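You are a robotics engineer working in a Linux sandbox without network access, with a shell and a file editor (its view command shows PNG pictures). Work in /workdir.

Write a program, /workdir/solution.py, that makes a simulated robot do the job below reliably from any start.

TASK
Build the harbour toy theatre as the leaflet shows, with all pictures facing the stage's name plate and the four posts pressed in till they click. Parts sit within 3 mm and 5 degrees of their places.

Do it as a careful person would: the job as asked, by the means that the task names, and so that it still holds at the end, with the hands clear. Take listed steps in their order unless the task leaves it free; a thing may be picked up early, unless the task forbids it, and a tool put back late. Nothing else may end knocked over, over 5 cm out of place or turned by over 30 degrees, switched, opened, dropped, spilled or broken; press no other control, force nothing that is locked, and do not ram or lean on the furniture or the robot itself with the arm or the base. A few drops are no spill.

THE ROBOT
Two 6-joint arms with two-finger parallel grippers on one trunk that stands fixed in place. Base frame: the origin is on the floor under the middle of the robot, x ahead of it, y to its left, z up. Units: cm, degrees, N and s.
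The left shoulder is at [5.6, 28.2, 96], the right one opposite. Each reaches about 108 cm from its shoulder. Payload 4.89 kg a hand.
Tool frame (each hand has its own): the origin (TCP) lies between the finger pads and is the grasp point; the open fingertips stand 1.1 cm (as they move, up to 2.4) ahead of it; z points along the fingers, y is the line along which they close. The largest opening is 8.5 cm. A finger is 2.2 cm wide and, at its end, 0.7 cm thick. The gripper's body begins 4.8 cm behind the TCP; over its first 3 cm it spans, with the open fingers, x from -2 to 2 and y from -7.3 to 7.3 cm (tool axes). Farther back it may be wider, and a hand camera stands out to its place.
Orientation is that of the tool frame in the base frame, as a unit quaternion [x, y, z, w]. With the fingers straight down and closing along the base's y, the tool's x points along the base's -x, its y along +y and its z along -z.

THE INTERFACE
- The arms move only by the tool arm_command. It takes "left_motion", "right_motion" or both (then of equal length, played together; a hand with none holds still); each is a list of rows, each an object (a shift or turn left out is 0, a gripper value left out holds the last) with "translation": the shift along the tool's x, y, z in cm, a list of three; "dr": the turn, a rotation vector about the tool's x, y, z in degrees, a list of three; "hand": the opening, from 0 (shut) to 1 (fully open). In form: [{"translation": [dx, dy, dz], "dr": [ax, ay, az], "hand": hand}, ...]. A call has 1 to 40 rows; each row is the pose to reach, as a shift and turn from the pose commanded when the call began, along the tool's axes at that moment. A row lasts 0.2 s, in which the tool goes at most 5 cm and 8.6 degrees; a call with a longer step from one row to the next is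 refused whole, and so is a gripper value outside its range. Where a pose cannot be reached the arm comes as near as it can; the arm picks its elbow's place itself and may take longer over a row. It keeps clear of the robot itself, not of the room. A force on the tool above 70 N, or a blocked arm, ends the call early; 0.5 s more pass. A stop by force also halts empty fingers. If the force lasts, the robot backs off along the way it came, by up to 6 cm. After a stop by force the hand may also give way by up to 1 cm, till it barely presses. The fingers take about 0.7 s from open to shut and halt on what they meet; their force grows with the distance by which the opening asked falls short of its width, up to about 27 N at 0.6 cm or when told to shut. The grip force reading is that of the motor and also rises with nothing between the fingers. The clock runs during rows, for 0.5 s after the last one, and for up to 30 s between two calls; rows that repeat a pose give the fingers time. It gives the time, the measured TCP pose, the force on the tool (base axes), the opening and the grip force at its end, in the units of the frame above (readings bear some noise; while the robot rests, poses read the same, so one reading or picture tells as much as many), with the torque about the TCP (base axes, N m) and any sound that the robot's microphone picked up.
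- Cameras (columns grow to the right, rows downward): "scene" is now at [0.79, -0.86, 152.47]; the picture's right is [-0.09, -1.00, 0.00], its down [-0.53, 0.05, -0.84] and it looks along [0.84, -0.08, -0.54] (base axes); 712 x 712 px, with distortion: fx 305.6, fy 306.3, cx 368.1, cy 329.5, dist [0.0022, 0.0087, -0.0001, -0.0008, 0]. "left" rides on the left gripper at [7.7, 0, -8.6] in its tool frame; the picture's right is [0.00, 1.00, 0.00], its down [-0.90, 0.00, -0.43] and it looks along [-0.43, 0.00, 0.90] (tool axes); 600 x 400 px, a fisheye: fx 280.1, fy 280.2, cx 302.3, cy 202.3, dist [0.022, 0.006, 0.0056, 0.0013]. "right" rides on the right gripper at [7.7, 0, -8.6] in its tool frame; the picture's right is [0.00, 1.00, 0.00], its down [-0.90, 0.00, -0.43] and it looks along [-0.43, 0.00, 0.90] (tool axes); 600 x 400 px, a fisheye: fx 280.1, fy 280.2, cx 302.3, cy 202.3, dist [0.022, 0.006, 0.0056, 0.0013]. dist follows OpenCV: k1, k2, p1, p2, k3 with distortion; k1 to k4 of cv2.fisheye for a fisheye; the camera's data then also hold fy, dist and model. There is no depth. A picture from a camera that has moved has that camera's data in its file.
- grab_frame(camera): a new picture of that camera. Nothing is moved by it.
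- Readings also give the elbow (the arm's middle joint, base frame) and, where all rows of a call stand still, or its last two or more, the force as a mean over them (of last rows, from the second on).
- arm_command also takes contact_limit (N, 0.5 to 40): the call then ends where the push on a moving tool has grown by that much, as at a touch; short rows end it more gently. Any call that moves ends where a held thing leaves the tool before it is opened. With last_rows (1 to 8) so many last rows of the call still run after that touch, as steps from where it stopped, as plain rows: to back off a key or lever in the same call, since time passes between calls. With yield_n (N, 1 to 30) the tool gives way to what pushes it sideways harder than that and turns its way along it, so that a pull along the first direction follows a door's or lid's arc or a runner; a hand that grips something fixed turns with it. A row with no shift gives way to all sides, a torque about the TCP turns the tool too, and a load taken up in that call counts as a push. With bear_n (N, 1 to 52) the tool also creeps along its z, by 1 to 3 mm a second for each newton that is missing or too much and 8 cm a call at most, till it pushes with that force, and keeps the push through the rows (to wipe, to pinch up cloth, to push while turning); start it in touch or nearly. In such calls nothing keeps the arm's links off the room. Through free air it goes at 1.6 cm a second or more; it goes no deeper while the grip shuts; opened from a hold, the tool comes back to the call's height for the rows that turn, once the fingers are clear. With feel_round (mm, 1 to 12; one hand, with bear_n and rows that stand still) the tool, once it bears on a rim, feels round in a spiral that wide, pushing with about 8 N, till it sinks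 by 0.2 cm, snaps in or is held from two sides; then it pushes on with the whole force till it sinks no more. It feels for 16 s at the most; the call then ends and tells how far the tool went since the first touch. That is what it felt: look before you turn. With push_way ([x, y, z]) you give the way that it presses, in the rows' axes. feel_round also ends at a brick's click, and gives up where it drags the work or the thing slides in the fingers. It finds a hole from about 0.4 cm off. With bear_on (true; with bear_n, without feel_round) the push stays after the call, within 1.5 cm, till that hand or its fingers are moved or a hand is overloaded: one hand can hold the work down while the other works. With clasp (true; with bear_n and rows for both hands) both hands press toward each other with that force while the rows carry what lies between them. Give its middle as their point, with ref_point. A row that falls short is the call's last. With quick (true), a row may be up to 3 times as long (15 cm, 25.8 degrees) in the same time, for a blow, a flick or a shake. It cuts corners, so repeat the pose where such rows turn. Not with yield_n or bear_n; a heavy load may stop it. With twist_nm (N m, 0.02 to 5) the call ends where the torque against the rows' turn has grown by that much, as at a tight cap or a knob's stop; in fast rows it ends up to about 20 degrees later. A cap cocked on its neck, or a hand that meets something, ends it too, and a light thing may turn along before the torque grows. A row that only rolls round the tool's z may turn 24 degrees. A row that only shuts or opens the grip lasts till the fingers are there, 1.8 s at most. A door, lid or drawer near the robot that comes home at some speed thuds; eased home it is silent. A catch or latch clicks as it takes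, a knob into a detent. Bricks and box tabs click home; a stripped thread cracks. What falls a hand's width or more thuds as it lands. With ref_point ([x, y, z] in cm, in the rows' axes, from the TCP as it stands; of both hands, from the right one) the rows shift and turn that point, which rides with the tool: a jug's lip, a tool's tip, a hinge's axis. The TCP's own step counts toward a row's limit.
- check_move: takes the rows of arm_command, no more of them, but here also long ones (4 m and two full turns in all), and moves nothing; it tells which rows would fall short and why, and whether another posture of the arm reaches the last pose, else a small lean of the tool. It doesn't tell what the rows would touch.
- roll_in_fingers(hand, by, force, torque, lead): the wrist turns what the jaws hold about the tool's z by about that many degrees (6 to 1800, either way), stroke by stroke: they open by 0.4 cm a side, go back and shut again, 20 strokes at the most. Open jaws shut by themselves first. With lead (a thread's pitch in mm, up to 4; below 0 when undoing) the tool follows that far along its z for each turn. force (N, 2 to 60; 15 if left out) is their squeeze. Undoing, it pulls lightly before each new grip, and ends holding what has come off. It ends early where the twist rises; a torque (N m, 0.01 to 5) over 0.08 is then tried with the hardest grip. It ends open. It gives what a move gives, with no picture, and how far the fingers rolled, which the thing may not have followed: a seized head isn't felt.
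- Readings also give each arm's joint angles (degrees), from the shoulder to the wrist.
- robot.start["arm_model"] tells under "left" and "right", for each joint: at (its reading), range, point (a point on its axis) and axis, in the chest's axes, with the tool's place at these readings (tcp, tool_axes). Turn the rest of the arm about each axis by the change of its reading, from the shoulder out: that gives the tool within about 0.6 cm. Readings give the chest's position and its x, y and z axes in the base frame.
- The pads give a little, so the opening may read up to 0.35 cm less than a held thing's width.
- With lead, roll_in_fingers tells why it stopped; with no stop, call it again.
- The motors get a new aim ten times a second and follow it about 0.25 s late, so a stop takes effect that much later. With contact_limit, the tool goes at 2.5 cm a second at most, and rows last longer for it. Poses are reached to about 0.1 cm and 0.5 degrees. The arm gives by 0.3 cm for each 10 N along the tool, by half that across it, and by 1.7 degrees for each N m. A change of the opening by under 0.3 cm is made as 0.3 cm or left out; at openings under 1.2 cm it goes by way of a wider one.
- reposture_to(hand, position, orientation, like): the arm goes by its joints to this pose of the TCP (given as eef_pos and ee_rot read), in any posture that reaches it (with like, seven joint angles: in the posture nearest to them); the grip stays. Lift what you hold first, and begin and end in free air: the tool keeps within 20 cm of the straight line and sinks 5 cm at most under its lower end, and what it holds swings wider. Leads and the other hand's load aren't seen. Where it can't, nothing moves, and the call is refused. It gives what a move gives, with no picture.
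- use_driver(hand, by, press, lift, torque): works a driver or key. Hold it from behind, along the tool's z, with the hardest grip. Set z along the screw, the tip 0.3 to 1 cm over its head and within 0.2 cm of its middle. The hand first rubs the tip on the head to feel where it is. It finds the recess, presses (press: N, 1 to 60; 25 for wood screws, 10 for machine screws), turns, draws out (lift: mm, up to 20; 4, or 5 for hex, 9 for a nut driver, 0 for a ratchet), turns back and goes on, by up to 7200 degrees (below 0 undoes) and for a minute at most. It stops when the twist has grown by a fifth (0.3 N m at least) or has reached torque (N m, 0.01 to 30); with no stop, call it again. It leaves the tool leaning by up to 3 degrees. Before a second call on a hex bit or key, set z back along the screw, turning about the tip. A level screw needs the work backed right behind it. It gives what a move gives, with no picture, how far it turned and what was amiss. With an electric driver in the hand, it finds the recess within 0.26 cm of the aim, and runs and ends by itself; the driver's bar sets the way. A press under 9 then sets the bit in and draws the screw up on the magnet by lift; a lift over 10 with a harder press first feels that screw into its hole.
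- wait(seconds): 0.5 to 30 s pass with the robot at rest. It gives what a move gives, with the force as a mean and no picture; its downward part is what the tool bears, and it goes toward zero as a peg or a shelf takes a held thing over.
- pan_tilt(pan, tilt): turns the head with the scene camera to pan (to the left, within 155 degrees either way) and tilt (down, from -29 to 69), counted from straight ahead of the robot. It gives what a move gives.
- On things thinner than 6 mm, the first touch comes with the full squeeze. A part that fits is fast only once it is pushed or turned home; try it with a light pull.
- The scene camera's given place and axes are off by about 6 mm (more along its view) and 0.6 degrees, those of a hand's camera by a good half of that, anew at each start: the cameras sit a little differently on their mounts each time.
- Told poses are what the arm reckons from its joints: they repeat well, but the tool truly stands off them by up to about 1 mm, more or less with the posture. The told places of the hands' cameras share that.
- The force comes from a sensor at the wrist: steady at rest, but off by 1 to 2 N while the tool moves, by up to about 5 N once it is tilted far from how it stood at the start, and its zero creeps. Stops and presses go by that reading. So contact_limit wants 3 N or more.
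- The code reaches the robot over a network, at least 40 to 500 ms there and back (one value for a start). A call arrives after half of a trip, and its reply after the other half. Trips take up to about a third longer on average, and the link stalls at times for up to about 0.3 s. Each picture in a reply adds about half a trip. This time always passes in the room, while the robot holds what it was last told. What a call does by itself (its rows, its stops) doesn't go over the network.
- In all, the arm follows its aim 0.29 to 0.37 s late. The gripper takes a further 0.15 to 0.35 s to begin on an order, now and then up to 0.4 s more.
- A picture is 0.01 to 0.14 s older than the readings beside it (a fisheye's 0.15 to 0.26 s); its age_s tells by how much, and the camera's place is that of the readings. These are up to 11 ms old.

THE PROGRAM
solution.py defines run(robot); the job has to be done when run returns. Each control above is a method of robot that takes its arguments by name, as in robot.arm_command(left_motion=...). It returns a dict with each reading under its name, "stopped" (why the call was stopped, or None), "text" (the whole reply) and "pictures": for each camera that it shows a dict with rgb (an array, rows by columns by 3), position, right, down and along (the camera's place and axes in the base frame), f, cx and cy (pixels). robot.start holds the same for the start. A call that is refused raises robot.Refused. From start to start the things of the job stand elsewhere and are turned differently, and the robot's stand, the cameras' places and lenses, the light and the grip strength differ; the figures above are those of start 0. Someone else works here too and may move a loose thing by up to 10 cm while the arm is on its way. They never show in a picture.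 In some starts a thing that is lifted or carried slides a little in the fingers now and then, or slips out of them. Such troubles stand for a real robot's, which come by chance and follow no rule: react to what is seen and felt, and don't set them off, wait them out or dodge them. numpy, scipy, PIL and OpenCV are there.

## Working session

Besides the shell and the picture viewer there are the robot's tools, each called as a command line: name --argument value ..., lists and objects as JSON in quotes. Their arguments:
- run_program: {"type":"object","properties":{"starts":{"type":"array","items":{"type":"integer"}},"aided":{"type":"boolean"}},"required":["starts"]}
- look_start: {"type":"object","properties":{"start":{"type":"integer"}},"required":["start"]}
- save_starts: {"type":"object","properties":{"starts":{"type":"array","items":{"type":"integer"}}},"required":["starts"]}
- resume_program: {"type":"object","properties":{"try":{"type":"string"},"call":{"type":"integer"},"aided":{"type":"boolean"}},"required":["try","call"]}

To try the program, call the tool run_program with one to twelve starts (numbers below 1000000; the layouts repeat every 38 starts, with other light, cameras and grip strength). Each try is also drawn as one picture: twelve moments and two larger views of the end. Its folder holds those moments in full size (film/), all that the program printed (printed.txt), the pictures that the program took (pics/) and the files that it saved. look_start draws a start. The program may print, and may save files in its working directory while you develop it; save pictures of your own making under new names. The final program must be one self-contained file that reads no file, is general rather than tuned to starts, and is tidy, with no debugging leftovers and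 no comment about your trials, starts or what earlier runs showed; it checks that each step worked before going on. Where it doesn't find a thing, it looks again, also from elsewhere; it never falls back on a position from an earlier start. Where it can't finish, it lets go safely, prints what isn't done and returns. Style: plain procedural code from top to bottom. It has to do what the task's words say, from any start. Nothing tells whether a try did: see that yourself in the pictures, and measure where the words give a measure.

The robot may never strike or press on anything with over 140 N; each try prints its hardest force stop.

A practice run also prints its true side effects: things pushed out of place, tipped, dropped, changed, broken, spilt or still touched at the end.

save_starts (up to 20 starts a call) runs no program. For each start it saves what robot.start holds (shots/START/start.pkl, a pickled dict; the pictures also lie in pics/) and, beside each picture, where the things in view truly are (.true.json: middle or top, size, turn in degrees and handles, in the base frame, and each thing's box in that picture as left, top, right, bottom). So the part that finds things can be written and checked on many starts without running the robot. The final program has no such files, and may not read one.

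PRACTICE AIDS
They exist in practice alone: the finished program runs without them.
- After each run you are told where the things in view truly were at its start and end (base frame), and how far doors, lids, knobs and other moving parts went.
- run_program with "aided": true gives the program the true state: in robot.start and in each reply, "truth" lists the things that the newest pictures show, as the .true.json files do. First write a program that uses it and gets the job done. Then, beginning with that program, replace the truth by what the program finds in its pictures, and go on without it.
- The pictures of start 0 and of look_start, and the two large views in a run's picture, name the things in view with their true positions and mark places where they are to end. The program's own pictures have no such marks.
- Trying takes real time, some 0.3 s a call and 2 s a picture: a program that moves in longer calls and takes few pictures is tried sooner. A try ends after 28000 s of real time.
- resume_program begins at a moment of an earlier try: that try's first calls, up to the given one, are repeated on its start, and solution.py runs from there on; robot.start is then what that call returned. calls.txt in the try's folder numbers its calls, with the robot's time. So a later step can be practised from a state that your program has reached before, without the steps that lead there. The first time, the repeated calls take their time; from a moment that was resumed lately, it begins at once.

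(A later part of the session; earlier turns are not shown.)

```bash
cd /workdir && ls && wc -l src/*.py && cat src/a_shapes.py src/b_vision.py
```

```text
__pycache__
dev
pics
runs
shots
solution.py
src
src_019
src_021
start0
  254 src/a_shapes.py
  371 src/b_vision.py
  153 src/c_motion.py
  316 src/d_find.py
  506 src/e_parts.py
   18 src/f_run.py
 1618 total
"""Builds the harbour toy theatre: six flats, four posts, two rails and two beams, in the leaflet's order.

Every thing is a small model of coloured faces that is matched to the pictures. Poses are 4 x 4 matrices in the
base frame; lengths are in cm and angles in degrees.
"""
import itertools

import cv2
import numpy as np
from scipy.spatial import KDTree
from scipy.spatial.transform import Rotation

TABLE_Z = 74.0
STAGE_HEIGHT = 2.0
SLOT_PITCH, SLOT_DEPTH = 2.1, 1.2
HOLE_X, HOLE_Y = 10.5, 5.8
PEG_LENGTH, POST_BODY, POST_LENGTH = 1.2, 15.0, 18.5
BAR_HEIGHT = 0.9
CAMERA_IN_TOOL = np.array([7.7, 0.0, -8.6])

GREY, NAVY = (100, 105, 100), (42, 50, 75)
WOOD, PINE, OAK = (225, 190, 110), (205, 165, 100), (165, 118, 62)
DARK, RIM, BACK, WHITE = (22, 18, 16), (105, 70, 45), (150, 115, 75), (190, 178, 150)
RED, GOLD, YELLOW, ROOF = (165, 32, 28), (205, 150, 45), (185, 145, 20), (120, 28, 18)
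HIDDEN = (np.nan,) * 3


# ---------------------------------------------------------------- poses

def pose(x=0.0, y=0.0, z=0.0, yaw=0.0, pitch=0.0, roll=0.0):
    matrix = np.eye(4)
    matrix[:3, :3] = Rotation.from_euler("ZYX", [yaw, pitch, roll], degrees=True).as_matrix()
    matrix[:3, 3] = x, y, z
    return matrix


def offsets(steps):
    """Poses from rows of a shift and a rotation vector."""
    steps = np.asarray(steps, float)
    matrix = np.zeros(steps.shape[:-1] + (4, 4))
    matrix[..., :3, :3] = Rotation.from_rotvec(steps[..., 3:], degrees=True).as_matrix()
    matrix[..., :3, 3] = steps[..., :3]
    matrix[..., 3, 3] = 1
    return matrix


def between(first, second):
    """The shift and rotation vector, in the first pose's axes, that lead to the second."""
    matrix = np.linalg.solve(first, second)
    return np.r_[matrix[:3, 3], Rotation.from_matrix(matrix[:3, :3]).as_rotvec(degrees=True)]


def carried(matrix, points):
    return np.asarray(points, float) @ matrix[:3, :3].T + matrix[:3, 3]


def unit(vectors):
    return vectors / np.maximum(np.linalg.norm(vectors, axis=-1, keepdims=True), 1e-12)


def wrapped(angle, middle=0.0, period=360.0):
    return (angle - middle + period / 2) % period - period / 2 + middle


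def bearing(vector):
    return np.degrees(np.arctan2(vector[1], vector[0]))


def level(angle):
    return np.array([np.cos(np.radians(angle)), np.sin(np.radians(angle)), 0.0])


# ---------------------------------------------------------------- shapes

LYING, STANDING, SIDEWAYS = pose(), pose(roll=90), pose(yaw=90, roll=90)
FLIPS = np.array([pose(), pose(yaw=180), pose(pitch=180), pose(roll=180)])


def rectangle(left, right, low, high):
    return [(left, low), (right, low), (right, high), (left, high)]


def disc(x, y, radius, corners=12):
    return [np.array([x, y]) + radius * level(360 * (i + 0.5) / corners)[:2] for i in range(corners)]


def paint(outline, height, colour, plane=LYING):
    """One face from an anticlockwise outline, as a list of (corners, colour)."""
    return [(carried(plane, [(a, b, height) for a, b in outline]), colour)]


def prism(outline, low, high, colour, plane=LYING, top=None, bottom=None):
    lower, upper = (carried(plane, [(a, b, c) for a, b in outline]) for c in (low, high))
    sides = [(np.array([lower[i - 1], lower[i], upper[i], upper[i - 1]]), colour) for i in range(len(outline))]
    return sides + [(upper, top or colour), (lower[::-1], bottom or colour)]


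def inside(outline, u, v):
    (u0, v0), (u1, v1) = outline.T[:, :, None], np.roll(outline, 1, 0).T[:, :, None]
    return (((v0 > v) != (v1 > v)) & (u < u0 + (v - v0) * (u1 - u0) / (v1 - v0 + 1e-12))).sum(0) % 2 == 1


def skin_of(face, spacing):
    """Rows of points spread over a face, each with its outward normal times its area, and its colour."""
    basis, height, outline, colour = face
    counts = np.ceil(np.ptp(outline, axis=0) / spacing).clip(1).astype(int)
    cell = np.ptp(outline, axis=0) / counts
    grid = outline.min(0) + (np.indices(counts).reshape(2, -1).T + 0.5) * cell
    points = grid[inside(outline, *grid.T)] @ basis[:2] + height * basis[2]
    return np.c_[points, np.tile(np.r_[basis[2] * cell.prod(), colour], (len(points), 1))]


def shape(faces, spacing=0.6):
    """Prepares faces for ray casting, and samples them and their edges."""
    prepared, edges = [], {}
    for corners, colour in faces:
        following = np.roll(corners, -1, 0)
        normal = unit(np.cross(corners, following).sum(0))
        first = unit(corners[1] - corners[0])
        basis = np.array([first, np.cross(normal, first), normal])
        prepared.append((basis, corners[0] @ normal, corners @ basis[:2].T, colour))
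        edges.update({frozenset((tuple(a.round(3)), tuple(b.round(3)))): (a, b) for a, b in zip(corners, following)})
    points, spans = [], []
    for a, b in edges.values():
        count = int(np.ceil(np.linalg.norm(b - a) / spacing))
        points += [a + (b - a) * (i + 0.5) / count for i in range(count)]
        spans += [(b - a) / count] * count
    skin = np.concatenate([skin_of(face, spacing) for face in prepared])
    return {"faces": prepared, "points": np.array(points), "spans": np.array(spans), "skin": skin,
            "colours": np.unique(skin[:, 6:], axis=0)}


def flat_faces(skyline, colour, patches=()):
    """A flat with its origin in the middle of its lower edge and its picture toward -y."""
    faces = prism([(-8.5, 0), (8.5, 0)] + list(skyline)[::-1], -0.2, 0.2, RIM, STANDING, colour, BACK)
    for layer, (outline, tint) in enumerate(patches):
        faces += paint(outline, 0.201 + layer * 1e-4, tint, STANDING)
    return faces


def wavy(mean, swing, crest, period, slope=0.0):
    return [(x, mean + slope * x + swing * np.cos(2 * np.pi * (x - crest) / period)) for x in np.linspace(-8.5, 8.5, 25)]


def lines_below(skyline, drops, colour):
    """Painted lines that follow a skyline."""
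    return [([(x, z - drop - 0.12) for x, z in skyline] + [(x, z - drop + 0.12) for x, z in skyline[::-1]], colour)
            for drop in drops]


def wave_faces(skyline, colour, drops, foam):
    return flat_faces(skyline, colour, lines_below(skyline, drops, foam))


def boat_faces():
    hull = [(-5.8, 2.8), (0.6, 2.8), (1.9, 5.6), (-7.0, 5.6)]
    jib, mainsail = [(-6.3, 6.05), (-2.85, 6.05), (-2.85, 10.6)], [(-2.45, 6.05), (1.5, 6.05), (-2.45, 11.5)]
    faces = flat_faces([(-8.5, 3.2), (8.5, 3.2)], (25, 85, 115))
    for outline, colour in ((hull, RED), (jib, WHITE), (mainsail, RED), (rectangle(-2.85, -2.45, 5.6, 11.8), NAVY)):
        faces += prism(outline, -0.2, 0.202, RIM, STANDING, colour, BACK)
    return faces


def houses_faces():
    skyline, patches = [(-8.5, 6.6), (-1.9, 6.6)], []
    for left, eaves, colour in ((-1.9, 7.4, YELLOW), (0.7, 8.8, WHITE), (3.3, 8.0, (180, 100, 12)), (5.9, 9.4, YELLOW)):
        roof = [(left, eaves), (left + 1.3, eaves + 1.3), (left + 2.6, eaves)]
        skyline += roof
        patches += [(rectangle(left, left + 2.6, 1.0, eaves), colour), (roof[::-1], ROOF)]
    return flat_faces(skyline, (165, 125, 55), patches)


def lighthouse_faces():
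    def storey(low, high):
        below, above = (1.1 - (h - 9.0) * 0.095 for h in (low, high))
        return [(-5.7 - below, low), (-5.7 + below, low), (-5.7 + above, high), (-5.7 - above, high)]

    faces = wave_faces(wavy(8.8, 1.2, -5.0, 20.4), (45, 100, 30), [0.9], (80, 125, 42))
    faces += prism(storey(9.0, 13.2), -0.2, 0.202, RIM, STANDING, WHITE, BACK)
    faces += prism([(-6.5, 13.2), (-4.9, 13.2), (-5.7, 14.3)], -0.2, 0.202, RIM, STANDING, RED, BACK)
    for low in (9.84, 11.52):
        faces += paint(storey(low, low + 0.84), 0.203, RED, STANDING)
    return faces


def stage_faces():
    """The stage with its origin in the middle of its top and its name plate toward -y."""
    faces = prism(rectangle(-12.5, 12.5, -7.5, 7.5), -STAGE_HEIGHT, 0, NAVY)
    faces += prism(rectangle(-8.6, 8.6, -7.501, 7.501), -SLOT_DEPTH, 0.001, WOOD)
    for slot in range(6):
        y = (slot - 2.5) * SLOT_PITCH
        faces += paint(rectangle(-8.6, 8.6, y - 0.22, y + 0.22), 0.002, DARK)
    for x, y in itertools.product((-HOLE_X, HOLE_X), (-HOLE_Y, HOLE_Y)):
        faces += paint(disc(x, y, 0.52), 0.002, (12, 14, 20))
    return faces


def holder_faces():
    faces = prism(rectangle(-9.7, 9.7, -10.2, 10.2), 0, 0.6, BACK, top=OAK)
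    for left, right in ((-9.7, -8.7), (-6, 6), (8.7, 9.7)):
        faces += prism(rectangle(left, right, -10.2, 10.2), 0.6, 1.85, RIM, top=PINE)
    for y in 3.5 * (np.arange(6) - 2.5):
        faces += paint(rectangle(-6, 6, y - 0.22, y + 0.22), 1.851, (70, 45, 20))
    return faces


def tray_faces():
    faces = prism(rectangle(-14.7, 14.7, -13.6, 13.6), 0, 0.4, OAK)
    for side in (-1, 1):
        faces += prism(rectangle(side * 14.5 - 0.2, side * 14.5 + 0.2, -13.6, 13.6), 0.4, 1.6, OAK)
        faces += prism(rectangle(-14.7, 14.7, side * 13.4 - 0.2, side * 13.4 + 0.2), 0.4, 1.6, OAK)
    return faces + prism(rectangle(-11, 11, -11.4, -8.4), 0.4, 1.6, OAK, top=WOOD)


def post_faces():
    """A post with its origin at its lower tip."""
    shoulder = PEG_LENGTH + POST_BODY
    faces = prism(disc(0, 0, 0.5), 0.1, PEG_LENGTH, WOOD) + prism(disc(0, 0, 0.33), shoulder, POST_LENGTH - 0.1, WOOD)
    faces += prism(disc(0, 0, 0.81), PEG_LENGTH, shoulder, RED)
    for low in (1.95, 15.0):
        faces += prism(disc(0, 0, 0.83), low, low + 0.45, GOLD)
    return faces


def bar_faces(length, hole, colour):
    """A rail or beam with its origin in the middle of its underside."""
    faces = prism(rectangle(-length / 2, length / 2, -1, 1), 0, BAR_HEIGHT, colour)
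    for x in (-hole, hole):
        faces += prism(disc(x, 0, 0.41), -0.001, BAR_HEIGHT + 0.001, DARK)[-2:]
    return faces


def sunburst_faces():
    crest = [(8.25 * x, BAR_HEIGHT + 3.6 * y) for x, y, _ in map(level, np.linspace(0, 180, 17))]
    return bar_faces(25, HOLE_X, RED) + prism(crest, 0.45, 0.85, RIM, STANDING, (185, 95, 28), BACK)


def fingertips(width):
    """How far the fingertips stand ahead of the TCP at an opening."""
    return 2.45 - 1.35 * (width / 8.5) ** 2


def gripper_faces(width):
    """The gripper's outline with its camera, a little oversize."""
    tip, half = fingertips(width), width / 2
    faces = prism(rectangle(-1.7, 1.7, -4, 4), -7, -4.7, HIDDEN) + prism(rectangle(-3.9, 3.9, -4, 4), -16, -6.5, HIDDEN)
    faces += prism(rectangle(6, 10, -2.2, 2.2), -12.5, -8.2, HIDDEN)
    links = [(half - 0.1, tip - 3.4), (1.0, -5.0), (7.3, -5.0), (half + 3.4, tip - 4.7), (half + 1.6, tip - 3.4)]
    for plane in (SIDEWAYS, pose(yaw=180) @ SIDEWAYS):
        faces += prism(rectangle(half, half + 0.9, tip - 3.8, tip + 0.15), -1.2, 1.2, HIDDEN, plane)
        faces += prism(links, -1.7, 1.7, HIDDEN, plane)
    return faces


# ---------------------------------------------------------------- vision

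scene = []
lenses = {name: np.zeros(10) for name in ("scene", "left", "right")}


def add_thing(name, faces, where, on=None, **more):
    thing = {"name": name, **shape(faces), "pose": where, "on": on, **more}
    scene.append(thing)
    return thing


def load_of(thing):
    return [other for other in scene if other["on"] is thing]


def put(thing, where):
    """Notes a thing's new pose; what rides on it goes along."""
    for other in load_of(thing):
        put(other, where @ np.linalg.solve(thing["pose"], other["pose"]))
    thing["pose"] = where


def surface(thing):
    """Points all over a thing, in its own axes."""
    return np.r_[thing["points"], thing["skin"][:, :3]]


def middle_of(thing):
    """The middle of a thing's surface, in its own axes."""
    return np.average(thing["skin"][:, :3], 0, np.linalg.norm(thing["skin"][:, 3:6], axis=1))


def heights(things):
    return np.concatenate([carried(thing["pose"], thing["points"])[:, 2] for thing in things])


def make_view(name, picture, grippers):
    told = np.eye(4)
    told[:3, :3] = Rotation.from_matrix(np.array([picture[k] for k in ("right", "down", "along")]).T).as_matrix()
    told[:3, 3] = picture["position"]
    return {"name": name, "told": told, "drift": np.zeros(6), "picture": picture, "grippers": grippers,
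            "image": picture["rgb"].astype(np.float32)}


def camera_of(view):
    """The camera's pose, focal lengths, centre and radial terms, with the calibration applied."""
    picture, lens = view["picture"], lenses[view["name"]]
    terms = np.array(picture["dist"], float)[:4 if picture["model"] == "fisheye" else 2]
    terms[0] += lens[9] / 100
    return (view["told"] @ offsets(lens[:6] + view["drift"]), np.array([picture["f"], picture["fy"]]) * (1 + lens[6] / 100),
            np.array([picture["cx"], picture["cy"]]) + lens[7:9], np.r_[terms[::-1], 1])


def project(view, points):
    frame, focal, centre, terms = camera_of(view)
    local = (points - frame[:3, 3]) @ frame[:3, :3]
    aside = np.hypot(local[..., 0], local[..., 1]) + 1e-9
    if view["picture"]["model"] == "fisheye":
        radius = np.arctan2(aside, local[..., 2])
    else:
        radius = aside / np.maximum(local[..., 2], aside / 10)
    return local[..., :2] * (radius * np.polyval(terms, radius ** 2) / aside)[..., None] * focal + centre


def rays(view, pixels):
    frame, focal, centre, terms = camera_of(view)
    plain = (pixels - centre) / focal
    radius = bent = np.linalg.norm(plain, axis=1)
    for _ in range(8):
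        radius = bent / np.polyval(terms, radius ** 2)
    angle = radius if view["picture"]["model"] == "fisheye" else np.arctan(radius)
    return frame[:3, 3], np.c_[unit(plain) * np.sin(angle)[:, None], np.cos(angle)] @ frame[:3, :3].T


def in_picture(view, pixels, margin=6):
    size = np.array(view["image"].shape[1::-1])
    inside = ((pixels > margin) & (pixels < size - margin)).all(-1)
    return inside & (np.linalg.norm(pixels - size / 2, axis=-1) < size[0] / 2 - margin)


def cast(view, pixels):
    """The distance and colour that the model of the scene shows at these pixels."""
    eye, directions = rays(view, pixels)
    distance = (eye[2] - TABLE_Z) / np.maximum(-directions[:, 2], 0.01)
    colours = np.tile(np.array(GREY, float), (len(pixels), 1))
    for thing in scene + view["grippers"]:
        origin = (eye - thing["pose"][:3, 3]) @ thing["pose"][:3, :3]
        local = directions @ thing["pose"][:3, :3]
        box = np.array([thing["points"].min(0) - 0.3, thing["points"].max(0) + 0.3])
        bounds = (box - origin)[:, None] / (local + 1e-12)
        index = np.flatnonzero(bounds.min(0).max(1).clip(0) < bounds.max(0).min(1))
        local = local[index].T
        for basis, height, outline, colour in thing["faces"] if len(index) else ():
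            start = basis @ origin
            if start[2] <= height:
                continue
            way = basis @ local
            length = (height - start[2]) / np.minimum(way[2], -1e-9)
< truncated lines 372-389 >
...(2, -1), colours.reshape(2, -1, 3)


def relit(colours, seen):
    """The model's colours, each made as bright as the picture is where it should show."""
    lit = colours.copy()
    for colour in np.unique(colours[np.isfinite(colours[..., 0])], axis=0):
        same = (colours == colour).all(2)
        lit[same] *= np.median(seen[same].sum(1)) / colour.sum()
    return lit


def visible_edges(view, group):
    """Samples of a group's edges that should show: points and spans in its first thing's axes, colour steps, weights."""
    points = np.concatenate([carried(thing["pose"], thing["points"]) for thing in group])
    spans = np.concatenate([thing["spans"] @ thing["pose"][:3, :3].T for thing in group])
    pixels, normals, lengths = edge_normals(view, points, spans)
    keep = np.flatnonzero(in_picture(view, pixels) & (lengths > 0.3))
    distance, colours = both_sides(view, pixels[keep], normals[keep], 0.05)
    unhidden = distance.min(0) > np.linalg.norm(points[keep] - camera_of(view)[0][:3, 3], axis=1) - 0.3
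    keep = keep[unhidden & (np.abs(colours[1] - colours[0]).sum(1) > 1)]
    colours = both_sides(view, pixels[keep], normals[keep], 1.3)[1]
    if view.get("relit") and len(keep):
        colours = relit(colours, sample(view["image"], pixels[keep] + np.multiply.outer((-2, 2), normals[keep])))
    steps = colours[1] - colours[0]
    strong = np.linalg.norm(steps, axis=1) > 30
    keep, frame = keep[strong], group[0]["pose"]
    return (carried(np.linalg.inv(frame), points[keep]), spans[keep] @ frame[:3, :3], steps[strong],
            np.minimum(lengths[keep] / 4, 1))


def sample(image, pixels):
    pixels = pixels.astype(np.float32)
    return cv2.remap(image, pixels[..., 0], pixels[..., 1], cv2.INTER_CUBIC, borderMode=cv2.BORDER_REPLICATE)


def match_edges(view, pixels, normals, steps, reach):
    """How far along its normal each expected colour step lies in the picture, and how clearly it shows (0 to 1)."""
    shifts = np.arange(-reach - 2, reach + 2.01, 0.5)
    lines = pixels[:, None] + shifts[:, None] * normals[:, None]
    profile = sum(sample(view["image"], lines + k * normals[:, None, ::-1] * (1, -1)) for k in (-1, 0, 1)) / 3
    change = profile[:, 2:] - profile[:, :-2]
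    change = (change[:, :-2] + 2 * change[:, 1:-1] + change[:, 2:]) / 4
    slope = np.einsum("nsc,nc->ns", change, unit(steps))
    before, middle, after, shifts = slope[:, :-2], slope[:, 1:-1], slope[:, 2:], shifts[3:-3]
    clear = np.clip(middle / (0.25 * np.linalg.norm(steps, axis=1))[:, None], 0, 1.5)
    clear *= (middle >= before) & (middle > after)
    clear *= (middle / (np.linalg.norm(change[:, 1:-1], axis=2) + 1e-6)) ** 2
    best = np.arange(len(pixels)), (clear * np.exp(-(shifts / reach) ** 2)).argmax(1)
    fine = 0.25 * (before[best] - after[best]) / np.minimum(before[best] - 2 * middle[best] + after[best], -1e-6)
    return shifts[best[1]] + fine.clip(-0.5, 0.5), np.clip(2 * clear[best] - 0.3, 0, 1)


def edge_equations(view, frame, edges, reach):
    """Misses in pixels, their weights, and their slopes by the thing's pose, the camera's pose and the lens."""
    local, spans, steps, weights = edges
    points = carried(frame, local)
    pixels, normals, _ = edge_normals(view, points, spans @ frame[:3, :3].T)
    misses, clear = match_edges(view, pixels, normals, steps, reach)
    slope = np.stack([((project(view, points + 1e-3 * axis) - pixels) * normals).sum(1) / 1e-3 for axis in np.eye(3)], 1)

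    def by_pose(matrix):
        return np.c_[slope @ matrix[:3, :3], np.radians(np.cross(points - matrix[:3, 3], slope)) @ matrix[:3, :3]]

    camera, focal, centre, _ = camera_of(view)
    outward = ((pixels - centre) * normals).sum(1) / 100
    by_lens = np.c_[outward, normals, outward * (((pixels - centre) / focal) ** 2).sum(1)]
    return misses, weights * clear, by_pose(frame), -by_pose(camera), by_lens


def align(views, groups, spreads, drifts=None, lens_spread=0.0, reaches=(6, 4, 2.5, 2)):
    """Moves each group till its edges lie on those in the views, and tells for each what share of them does.

    The spreads say how far each group's pose, each view's pose and the first camera's calibration may be off.
    """
    spread = np.r_[np.ravel(spreads), np.ravel(drifts or [np.zeros(6)] * len(views)), lens_spread * np.ones(10)]
    total, first_view = np.zeros(len(spread)), 6 * len(groups)
    for turn, reach in enumerate(reaches):
        if turn % 2 == 0:
            edges = [[visible_edges(view, group) for group in groups] for view in views]
        blocks, found, expected = [(np.zeros((1, len(spread))), [0], [0])], np.zeros(len(groups)), np.zeros(len(groups))
        for (v, view), (g, group) in itertools.product(enumerate(views), enumerate(groups)):
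            if len(edges[v][g][0]):
                misses, weights, by_thing, by_camera, by_lens = edge_equations(view, group[0]["pose"], edges[v][g], reach)
                slopes = np.zeros((len(misses), len(spread)))
                slopes[:, 6 * g:][:, :6], slopes[:, first_view + 6 * v:][:, :6] = by_thing, by_camera
                slopes[:, -10:] = np.c_[by_camera, by_lens]
                blocks.append((slopes * spread, misses, weights))
                found[g] += weights[np.abs(misses) < 1.0].sum()
                expected[g] += edges[v][g][3].sum()
        slopes, misses, weights = (np.concatenate(column) for column in zip(*blocks))
        step = np.zeros(len(spread))
        for tolerance in reach * np.geomspace(0.7, 0.25, 8):
            weighted = slopes.T * weights / (1 + ((misses - slopes @ step) / tolerance) ** 2)
            step = np.linalg.solve(weighted @ slopes + np.eye(len(spread)), weighted @ misses - total)
        total += step
        step = step * spread
        for g, group in enumerate(groups):
            put(group[0], group[0]["pose"] @ offsets(step[6 * g:][:6]))
        for v, view in enumerate(views):
            view["drift"] = view["drift"] + step[first_view + 6 * v:][:6]
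        lenses[views[0]["name"]] += step[-10:]
    return found / (expected + 10)


def tones(colours):
    """Colours as brightness and two hues, on a scale on which exposure and colour cast only add a constant."""
    mix = np.array([[0.25, 0.25, 0.25], [0.8, -0.8, 0.0], [0.4, 0.4, -0.8]], np.float32)
    return np.log(np.maximum(colours, 0) + 20) @ mix.T


def colour_dots(view, group, gap):
    """Points on both sides of a group's edges, gap cm from them, in its first thing's axes, with their tones."""
    frame = group[0]["pose"]
    local, spans, _, weights = visible_edges(view, group)
    chosen = np.flatnonzero(np.diff(np.floor(np.r_[0, np.cumsum(weights)] * 120 / max(weights.sum(), 1))))
    points = carried(frame, local[chosen])
    pixels, normals, _ = edge_normals(view, points, spans[chosen] @ frame[:3, :3].T)
    camera, focal = camera_of(view)[:2]
    away = np.linalg.norm(points - camera[:3, 3], axis=1)
    pixels = np.concatenate([pixels + (side * gap * focal[0] / away)[:, None] * normals for side in (-1, -0.4, 0.4, 1)])
    (eye, directions), (distance, colours), away = rays(view, pixels), cast(view, pixels), np.tile(away, 4)
    dots = eye + directions * np.where(np.abs(distance - away) < 4, distance, away)[:, None]
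    known = np.isfinite(colours[:, 0])
    return carried(np.linalg.inv(frame), dots[known]), tones(colours[known])


def likeness(view, image, dots, expected, poses):
    """The correlation between the dots' tones and the picture's, for each of many poses."""
    scores = []
    for some in np.array_split(poses, len(poses) // 1000 + 1):
        pixels = project(view, dots @ some[:, :3, :3].transpose(0, 2, 1) + some[:, None, :3, 3])
        seen = sample(image, pixels)
        seen = (seen - seen.mean(1, keepdims=True)) * in_picture(view, pixels)[..., None]
        scores.append(unit(seen.reshape(len(some), -1)) @ unit((expected - expected.mean(0)).ravel()))
    return np.concatenate(scores)


def search(views, group, span, step):
    """Puts a group where, within a span around its pose, it looks most like the views, and tells how alike they are."""
    start, span = group[0]["pose"], np.array(span, float)
    size = np.linalg.norm(group[0]["points"].std(0))
    steps = np.r_[[step] * 3, [np.degrees(step / size / 1.5)] * 3] * (span > 0)
    counts = np.ceil(span / np.maximum(steps, 1e-9)).astype(int)
    grid = np.array(list(itertools.product(*(range(-n, n + 1) for n in counts)))) * steps
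    around = np.array(list(itertools.product(*((-1, 0, 1) if n else (0,) for n in counts))))
    templates = [(view, *colour_dots(view, group, max(1.2 * step, 0.5))) for view in views]
    templates = [template for template in templates if len(template[1]) > 20]
    if not templates:
        return 0.0
    for _ in range(4):
        scores = 0
        for view, dots, expected in templates:
            camera, focal = camera_of(view)[:2]
            blur = 0.3 * steps[:3].max() * focal[0] / np.linalg.norm(start[:3, 3] - camera[:3, 3])
            image = cv2.GaussianBlur(tones(view["image"]), (0, 0), max(blur, 0.6))
            scores = scores + likeness(view, image, dots, expected, start @ offsets(grid)) / len(templates)
        best = grid[np.argsort(-scores)[:12]]
        steps = steps / 2
        grid = np.unique((best[:, None] + around * steps).reshape(-1, 6).round(6), axis=0)
    put(group[0], start @ offsets(best[0]))
    return scores.max()


def resemblance(views, group):
    return search(views, group, np.zeros(6), 0.4)


def changes(before, after, part):
    """Half-size maps of how likely each of a part's colours has come to a pixel, and of the known scene's distance."""
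    images = [cv2.GaussianBlur(view["image"], (0, 0), 1.0) for view in (before, after)]
    pixels = np.indices(np.array(images[1].shape[:2]) // 2)[::-1].transpose(1, 2, 0) * 2 + 0.5
    flat = pixels.reshape(-1, 2)
    (eye, directions), (distance, colours) = rays(after, flat), cast(after, flat)
    vacated = cast({**after, "grippers": after["grippers"] + [{**part, "pose": part["origin"]}]}, flat)[0] < distance
    vacated, around = vacated.reshape(pixels.shape[:2]), np.ones((3, 3), np.uint8)
    points = (eye + distance[:, None] * directions).reshape(*pixels.shape[:2], 3)
    table = ((colours == GREY).all(1).reshape(vacated.shape) & (np.abs(points[..., :2] - (75, 0)) < (25, 50)).all(2))
    old, new = sample(images[0], project(before, points)), sample(images[1], pixels)
    old, new = (tones(image * GREY / np.median(image[table], axis=0)) for image in (old, new))
    change = (new - np.clip(new, (old + cv2.erode(old, around)) / 2, (old + cv2.dilate(old, around)) / 2)) / (0.06, 0.03, 0.03)
    change[..., 0] = np.maximum(change[..., 0], -change[..., 0] / 4)
    changed = 1 - np.exp(-(change ** 2).sum(2) / 2)
    changed = np.select([vacated, cv2.dilate(np.uint8(vacated), around) > 0], [0.85 - 0.35 * changed, 0.3 + 0.3 * changed], changed)
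    maps = []
    for colour in part["colours"]:
        misfits = [(((new - tones(colour * gain)) / (0.2, 0.1, 0.1)) ** 2).sum(2) for gain in np.geomspace(0.3, 3, 9)]
        maps.append(2 * changed - 1.6 + 0.6 * np.exp(-np.min(misfits, axis=0) / 4))
    usable = in_picture(after, flat) & np.isfinite(colours[:, 0])
    return {"view": after, "maps": np.array(maps), "distance": (distance * usable).reshape(changed.shape)}


def change_at(change, points):
    """Where points fall in the maps of a change, whether they are in sight, and the way to the camera."""
    column, row = (project(change["view"], points) / 2 + 0.25).astype(int).T
    place = row.T.clip(0, change["distance"].shape[0] - 1), column.T.clip(0, change["distance"].shape[1] - 1)
    way = camera_of(change["view"])[0][:3, 3] - points
    away = np.linalg.norm(way, axis=-1)
    return place, away < change["distance"][place] + 0.5, way / away[..., None]


def overlap(pair, part, poses, every=1):
    """How well the part covers what has changed, for each of many poses."""
    areas = np.linalg.norm(part["skin"][:, 3:6], axis=1)
    skin = part["skin"][np.searchsorted(np.cumsum(areas), (np.arange(0, 300, every) + 0.5) * areas.sum() / 300)]
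    tint = (skin[:, None, 6:] == part["colours"]).all(2).argmax(1)
    turns = poses[:, :3, :3].transpose(0, 2, 1)
    points, normals = skin[:, :3] @ turns + poses[:, None, :3, 3], unit(skin[:, 3:6]) @ turns
    total = -0.5 * (TABLE_Z - 0.2 - points[..., 2].min(1)).clip(0)
    for change in pair:
        place, in_sight, way = change_at(change, points)
        total = total + (change["maps"][(tint, *place)] * in_sight * (normals * way).sum(2).clip(0)).mean(1)
    return total


def likely_poses(pair, part):
    """Poses in which a part best covers what has changed, the best first."""
    random, middle = np.random.default_rng(0), pose(*-middle_of(part))
    spots = carried(middle, part["skin"][:, :3])

    def scores(poses, every):
        return overlap(pair, part, poses @ middle, every)

    def climb(poses, sizes):
        for size in sizes:
            steps = random.normal(size=(len(poses) * 40, 6)) * (random.random((len(poses) * 40, 6)) < 0.5)
            steps[::40] = 0
            tried = np.repeat(poses, 40, 0) @ offsets(steps * size * (1, 1, 1, 9, 9, 9))
            rated = scores(tried, 3 if size > 0.5 else 1).reshape(-1, 40)
            poses = tried[rated.argmax(1) + 40 * np.arange(len(poses))]
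        return poses, rated.max(1)

    def distinct(poses, rated, count, gap):
        order, kept = np.argsort(-rated), []
        marks = (spots[::len(spots) // 12] @ poses[:, :3, :3].transpose(0, 2, 1) + poses[:, None, :3, 3])[order]
        while len(kept) < count and len(order):
            kept.append(poses[order[0]])
            far = np.linalg.norm(marks - marks[0], axis=2).mean(1) > gap
            order, marks = order[far], marks[far]
        return np.array(kept)

    anchors = np.c_[random.uniform((44, -55), (105, 45), (600000, 2)), TABLE_Z + 0.3 + 22 * random.random(600000) ** 3]
    support = 0
    for change in pair:
        place, in_sight, _ = change_at(change, anchors)
        support = support + cv2.GaussianBlur(change["maps"].max(0), (0, 0), 0.8)[place] * in_sight
    anchors = anchors[random.choice(np.argsort(-support)[:600], 24000)]
    poses = offsets(np.c_[anchors, np.zeros((len(anchors), 2)), random.uniform(0, 360, len(anchors))])
    resting = Rotation.create_group("O")[random.integers(24, size=len(poses) // 2)]
    poses[:, :3, :3] = poses[:, :3, :3] @ np.r_[resting.as_matrix(), Rotation.random(len(poses) // 2, random).as_matrix()]
    poses[:, :3, 3] -= np.einsum("nij,nj->ni", poses[:, :3, :3], random.choice(spots, len(poses)))
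    rated = np.concatenate([scores(some, 3) for some in np.array_split(poses, 12)])
    poses = distinct(*climb(distinct(poses, rated, 48, 3.0), np.geomspace(2.5, 0.55, 14)), 6, 3.0)
    poses, rated = climb((poses[:, None] @ FLIPS).reshape(-1, 4, 4), np.geomspace(1.5, 0.1, 20))
    return distinct(poses, rated, 8, 0.8) @ middle
```

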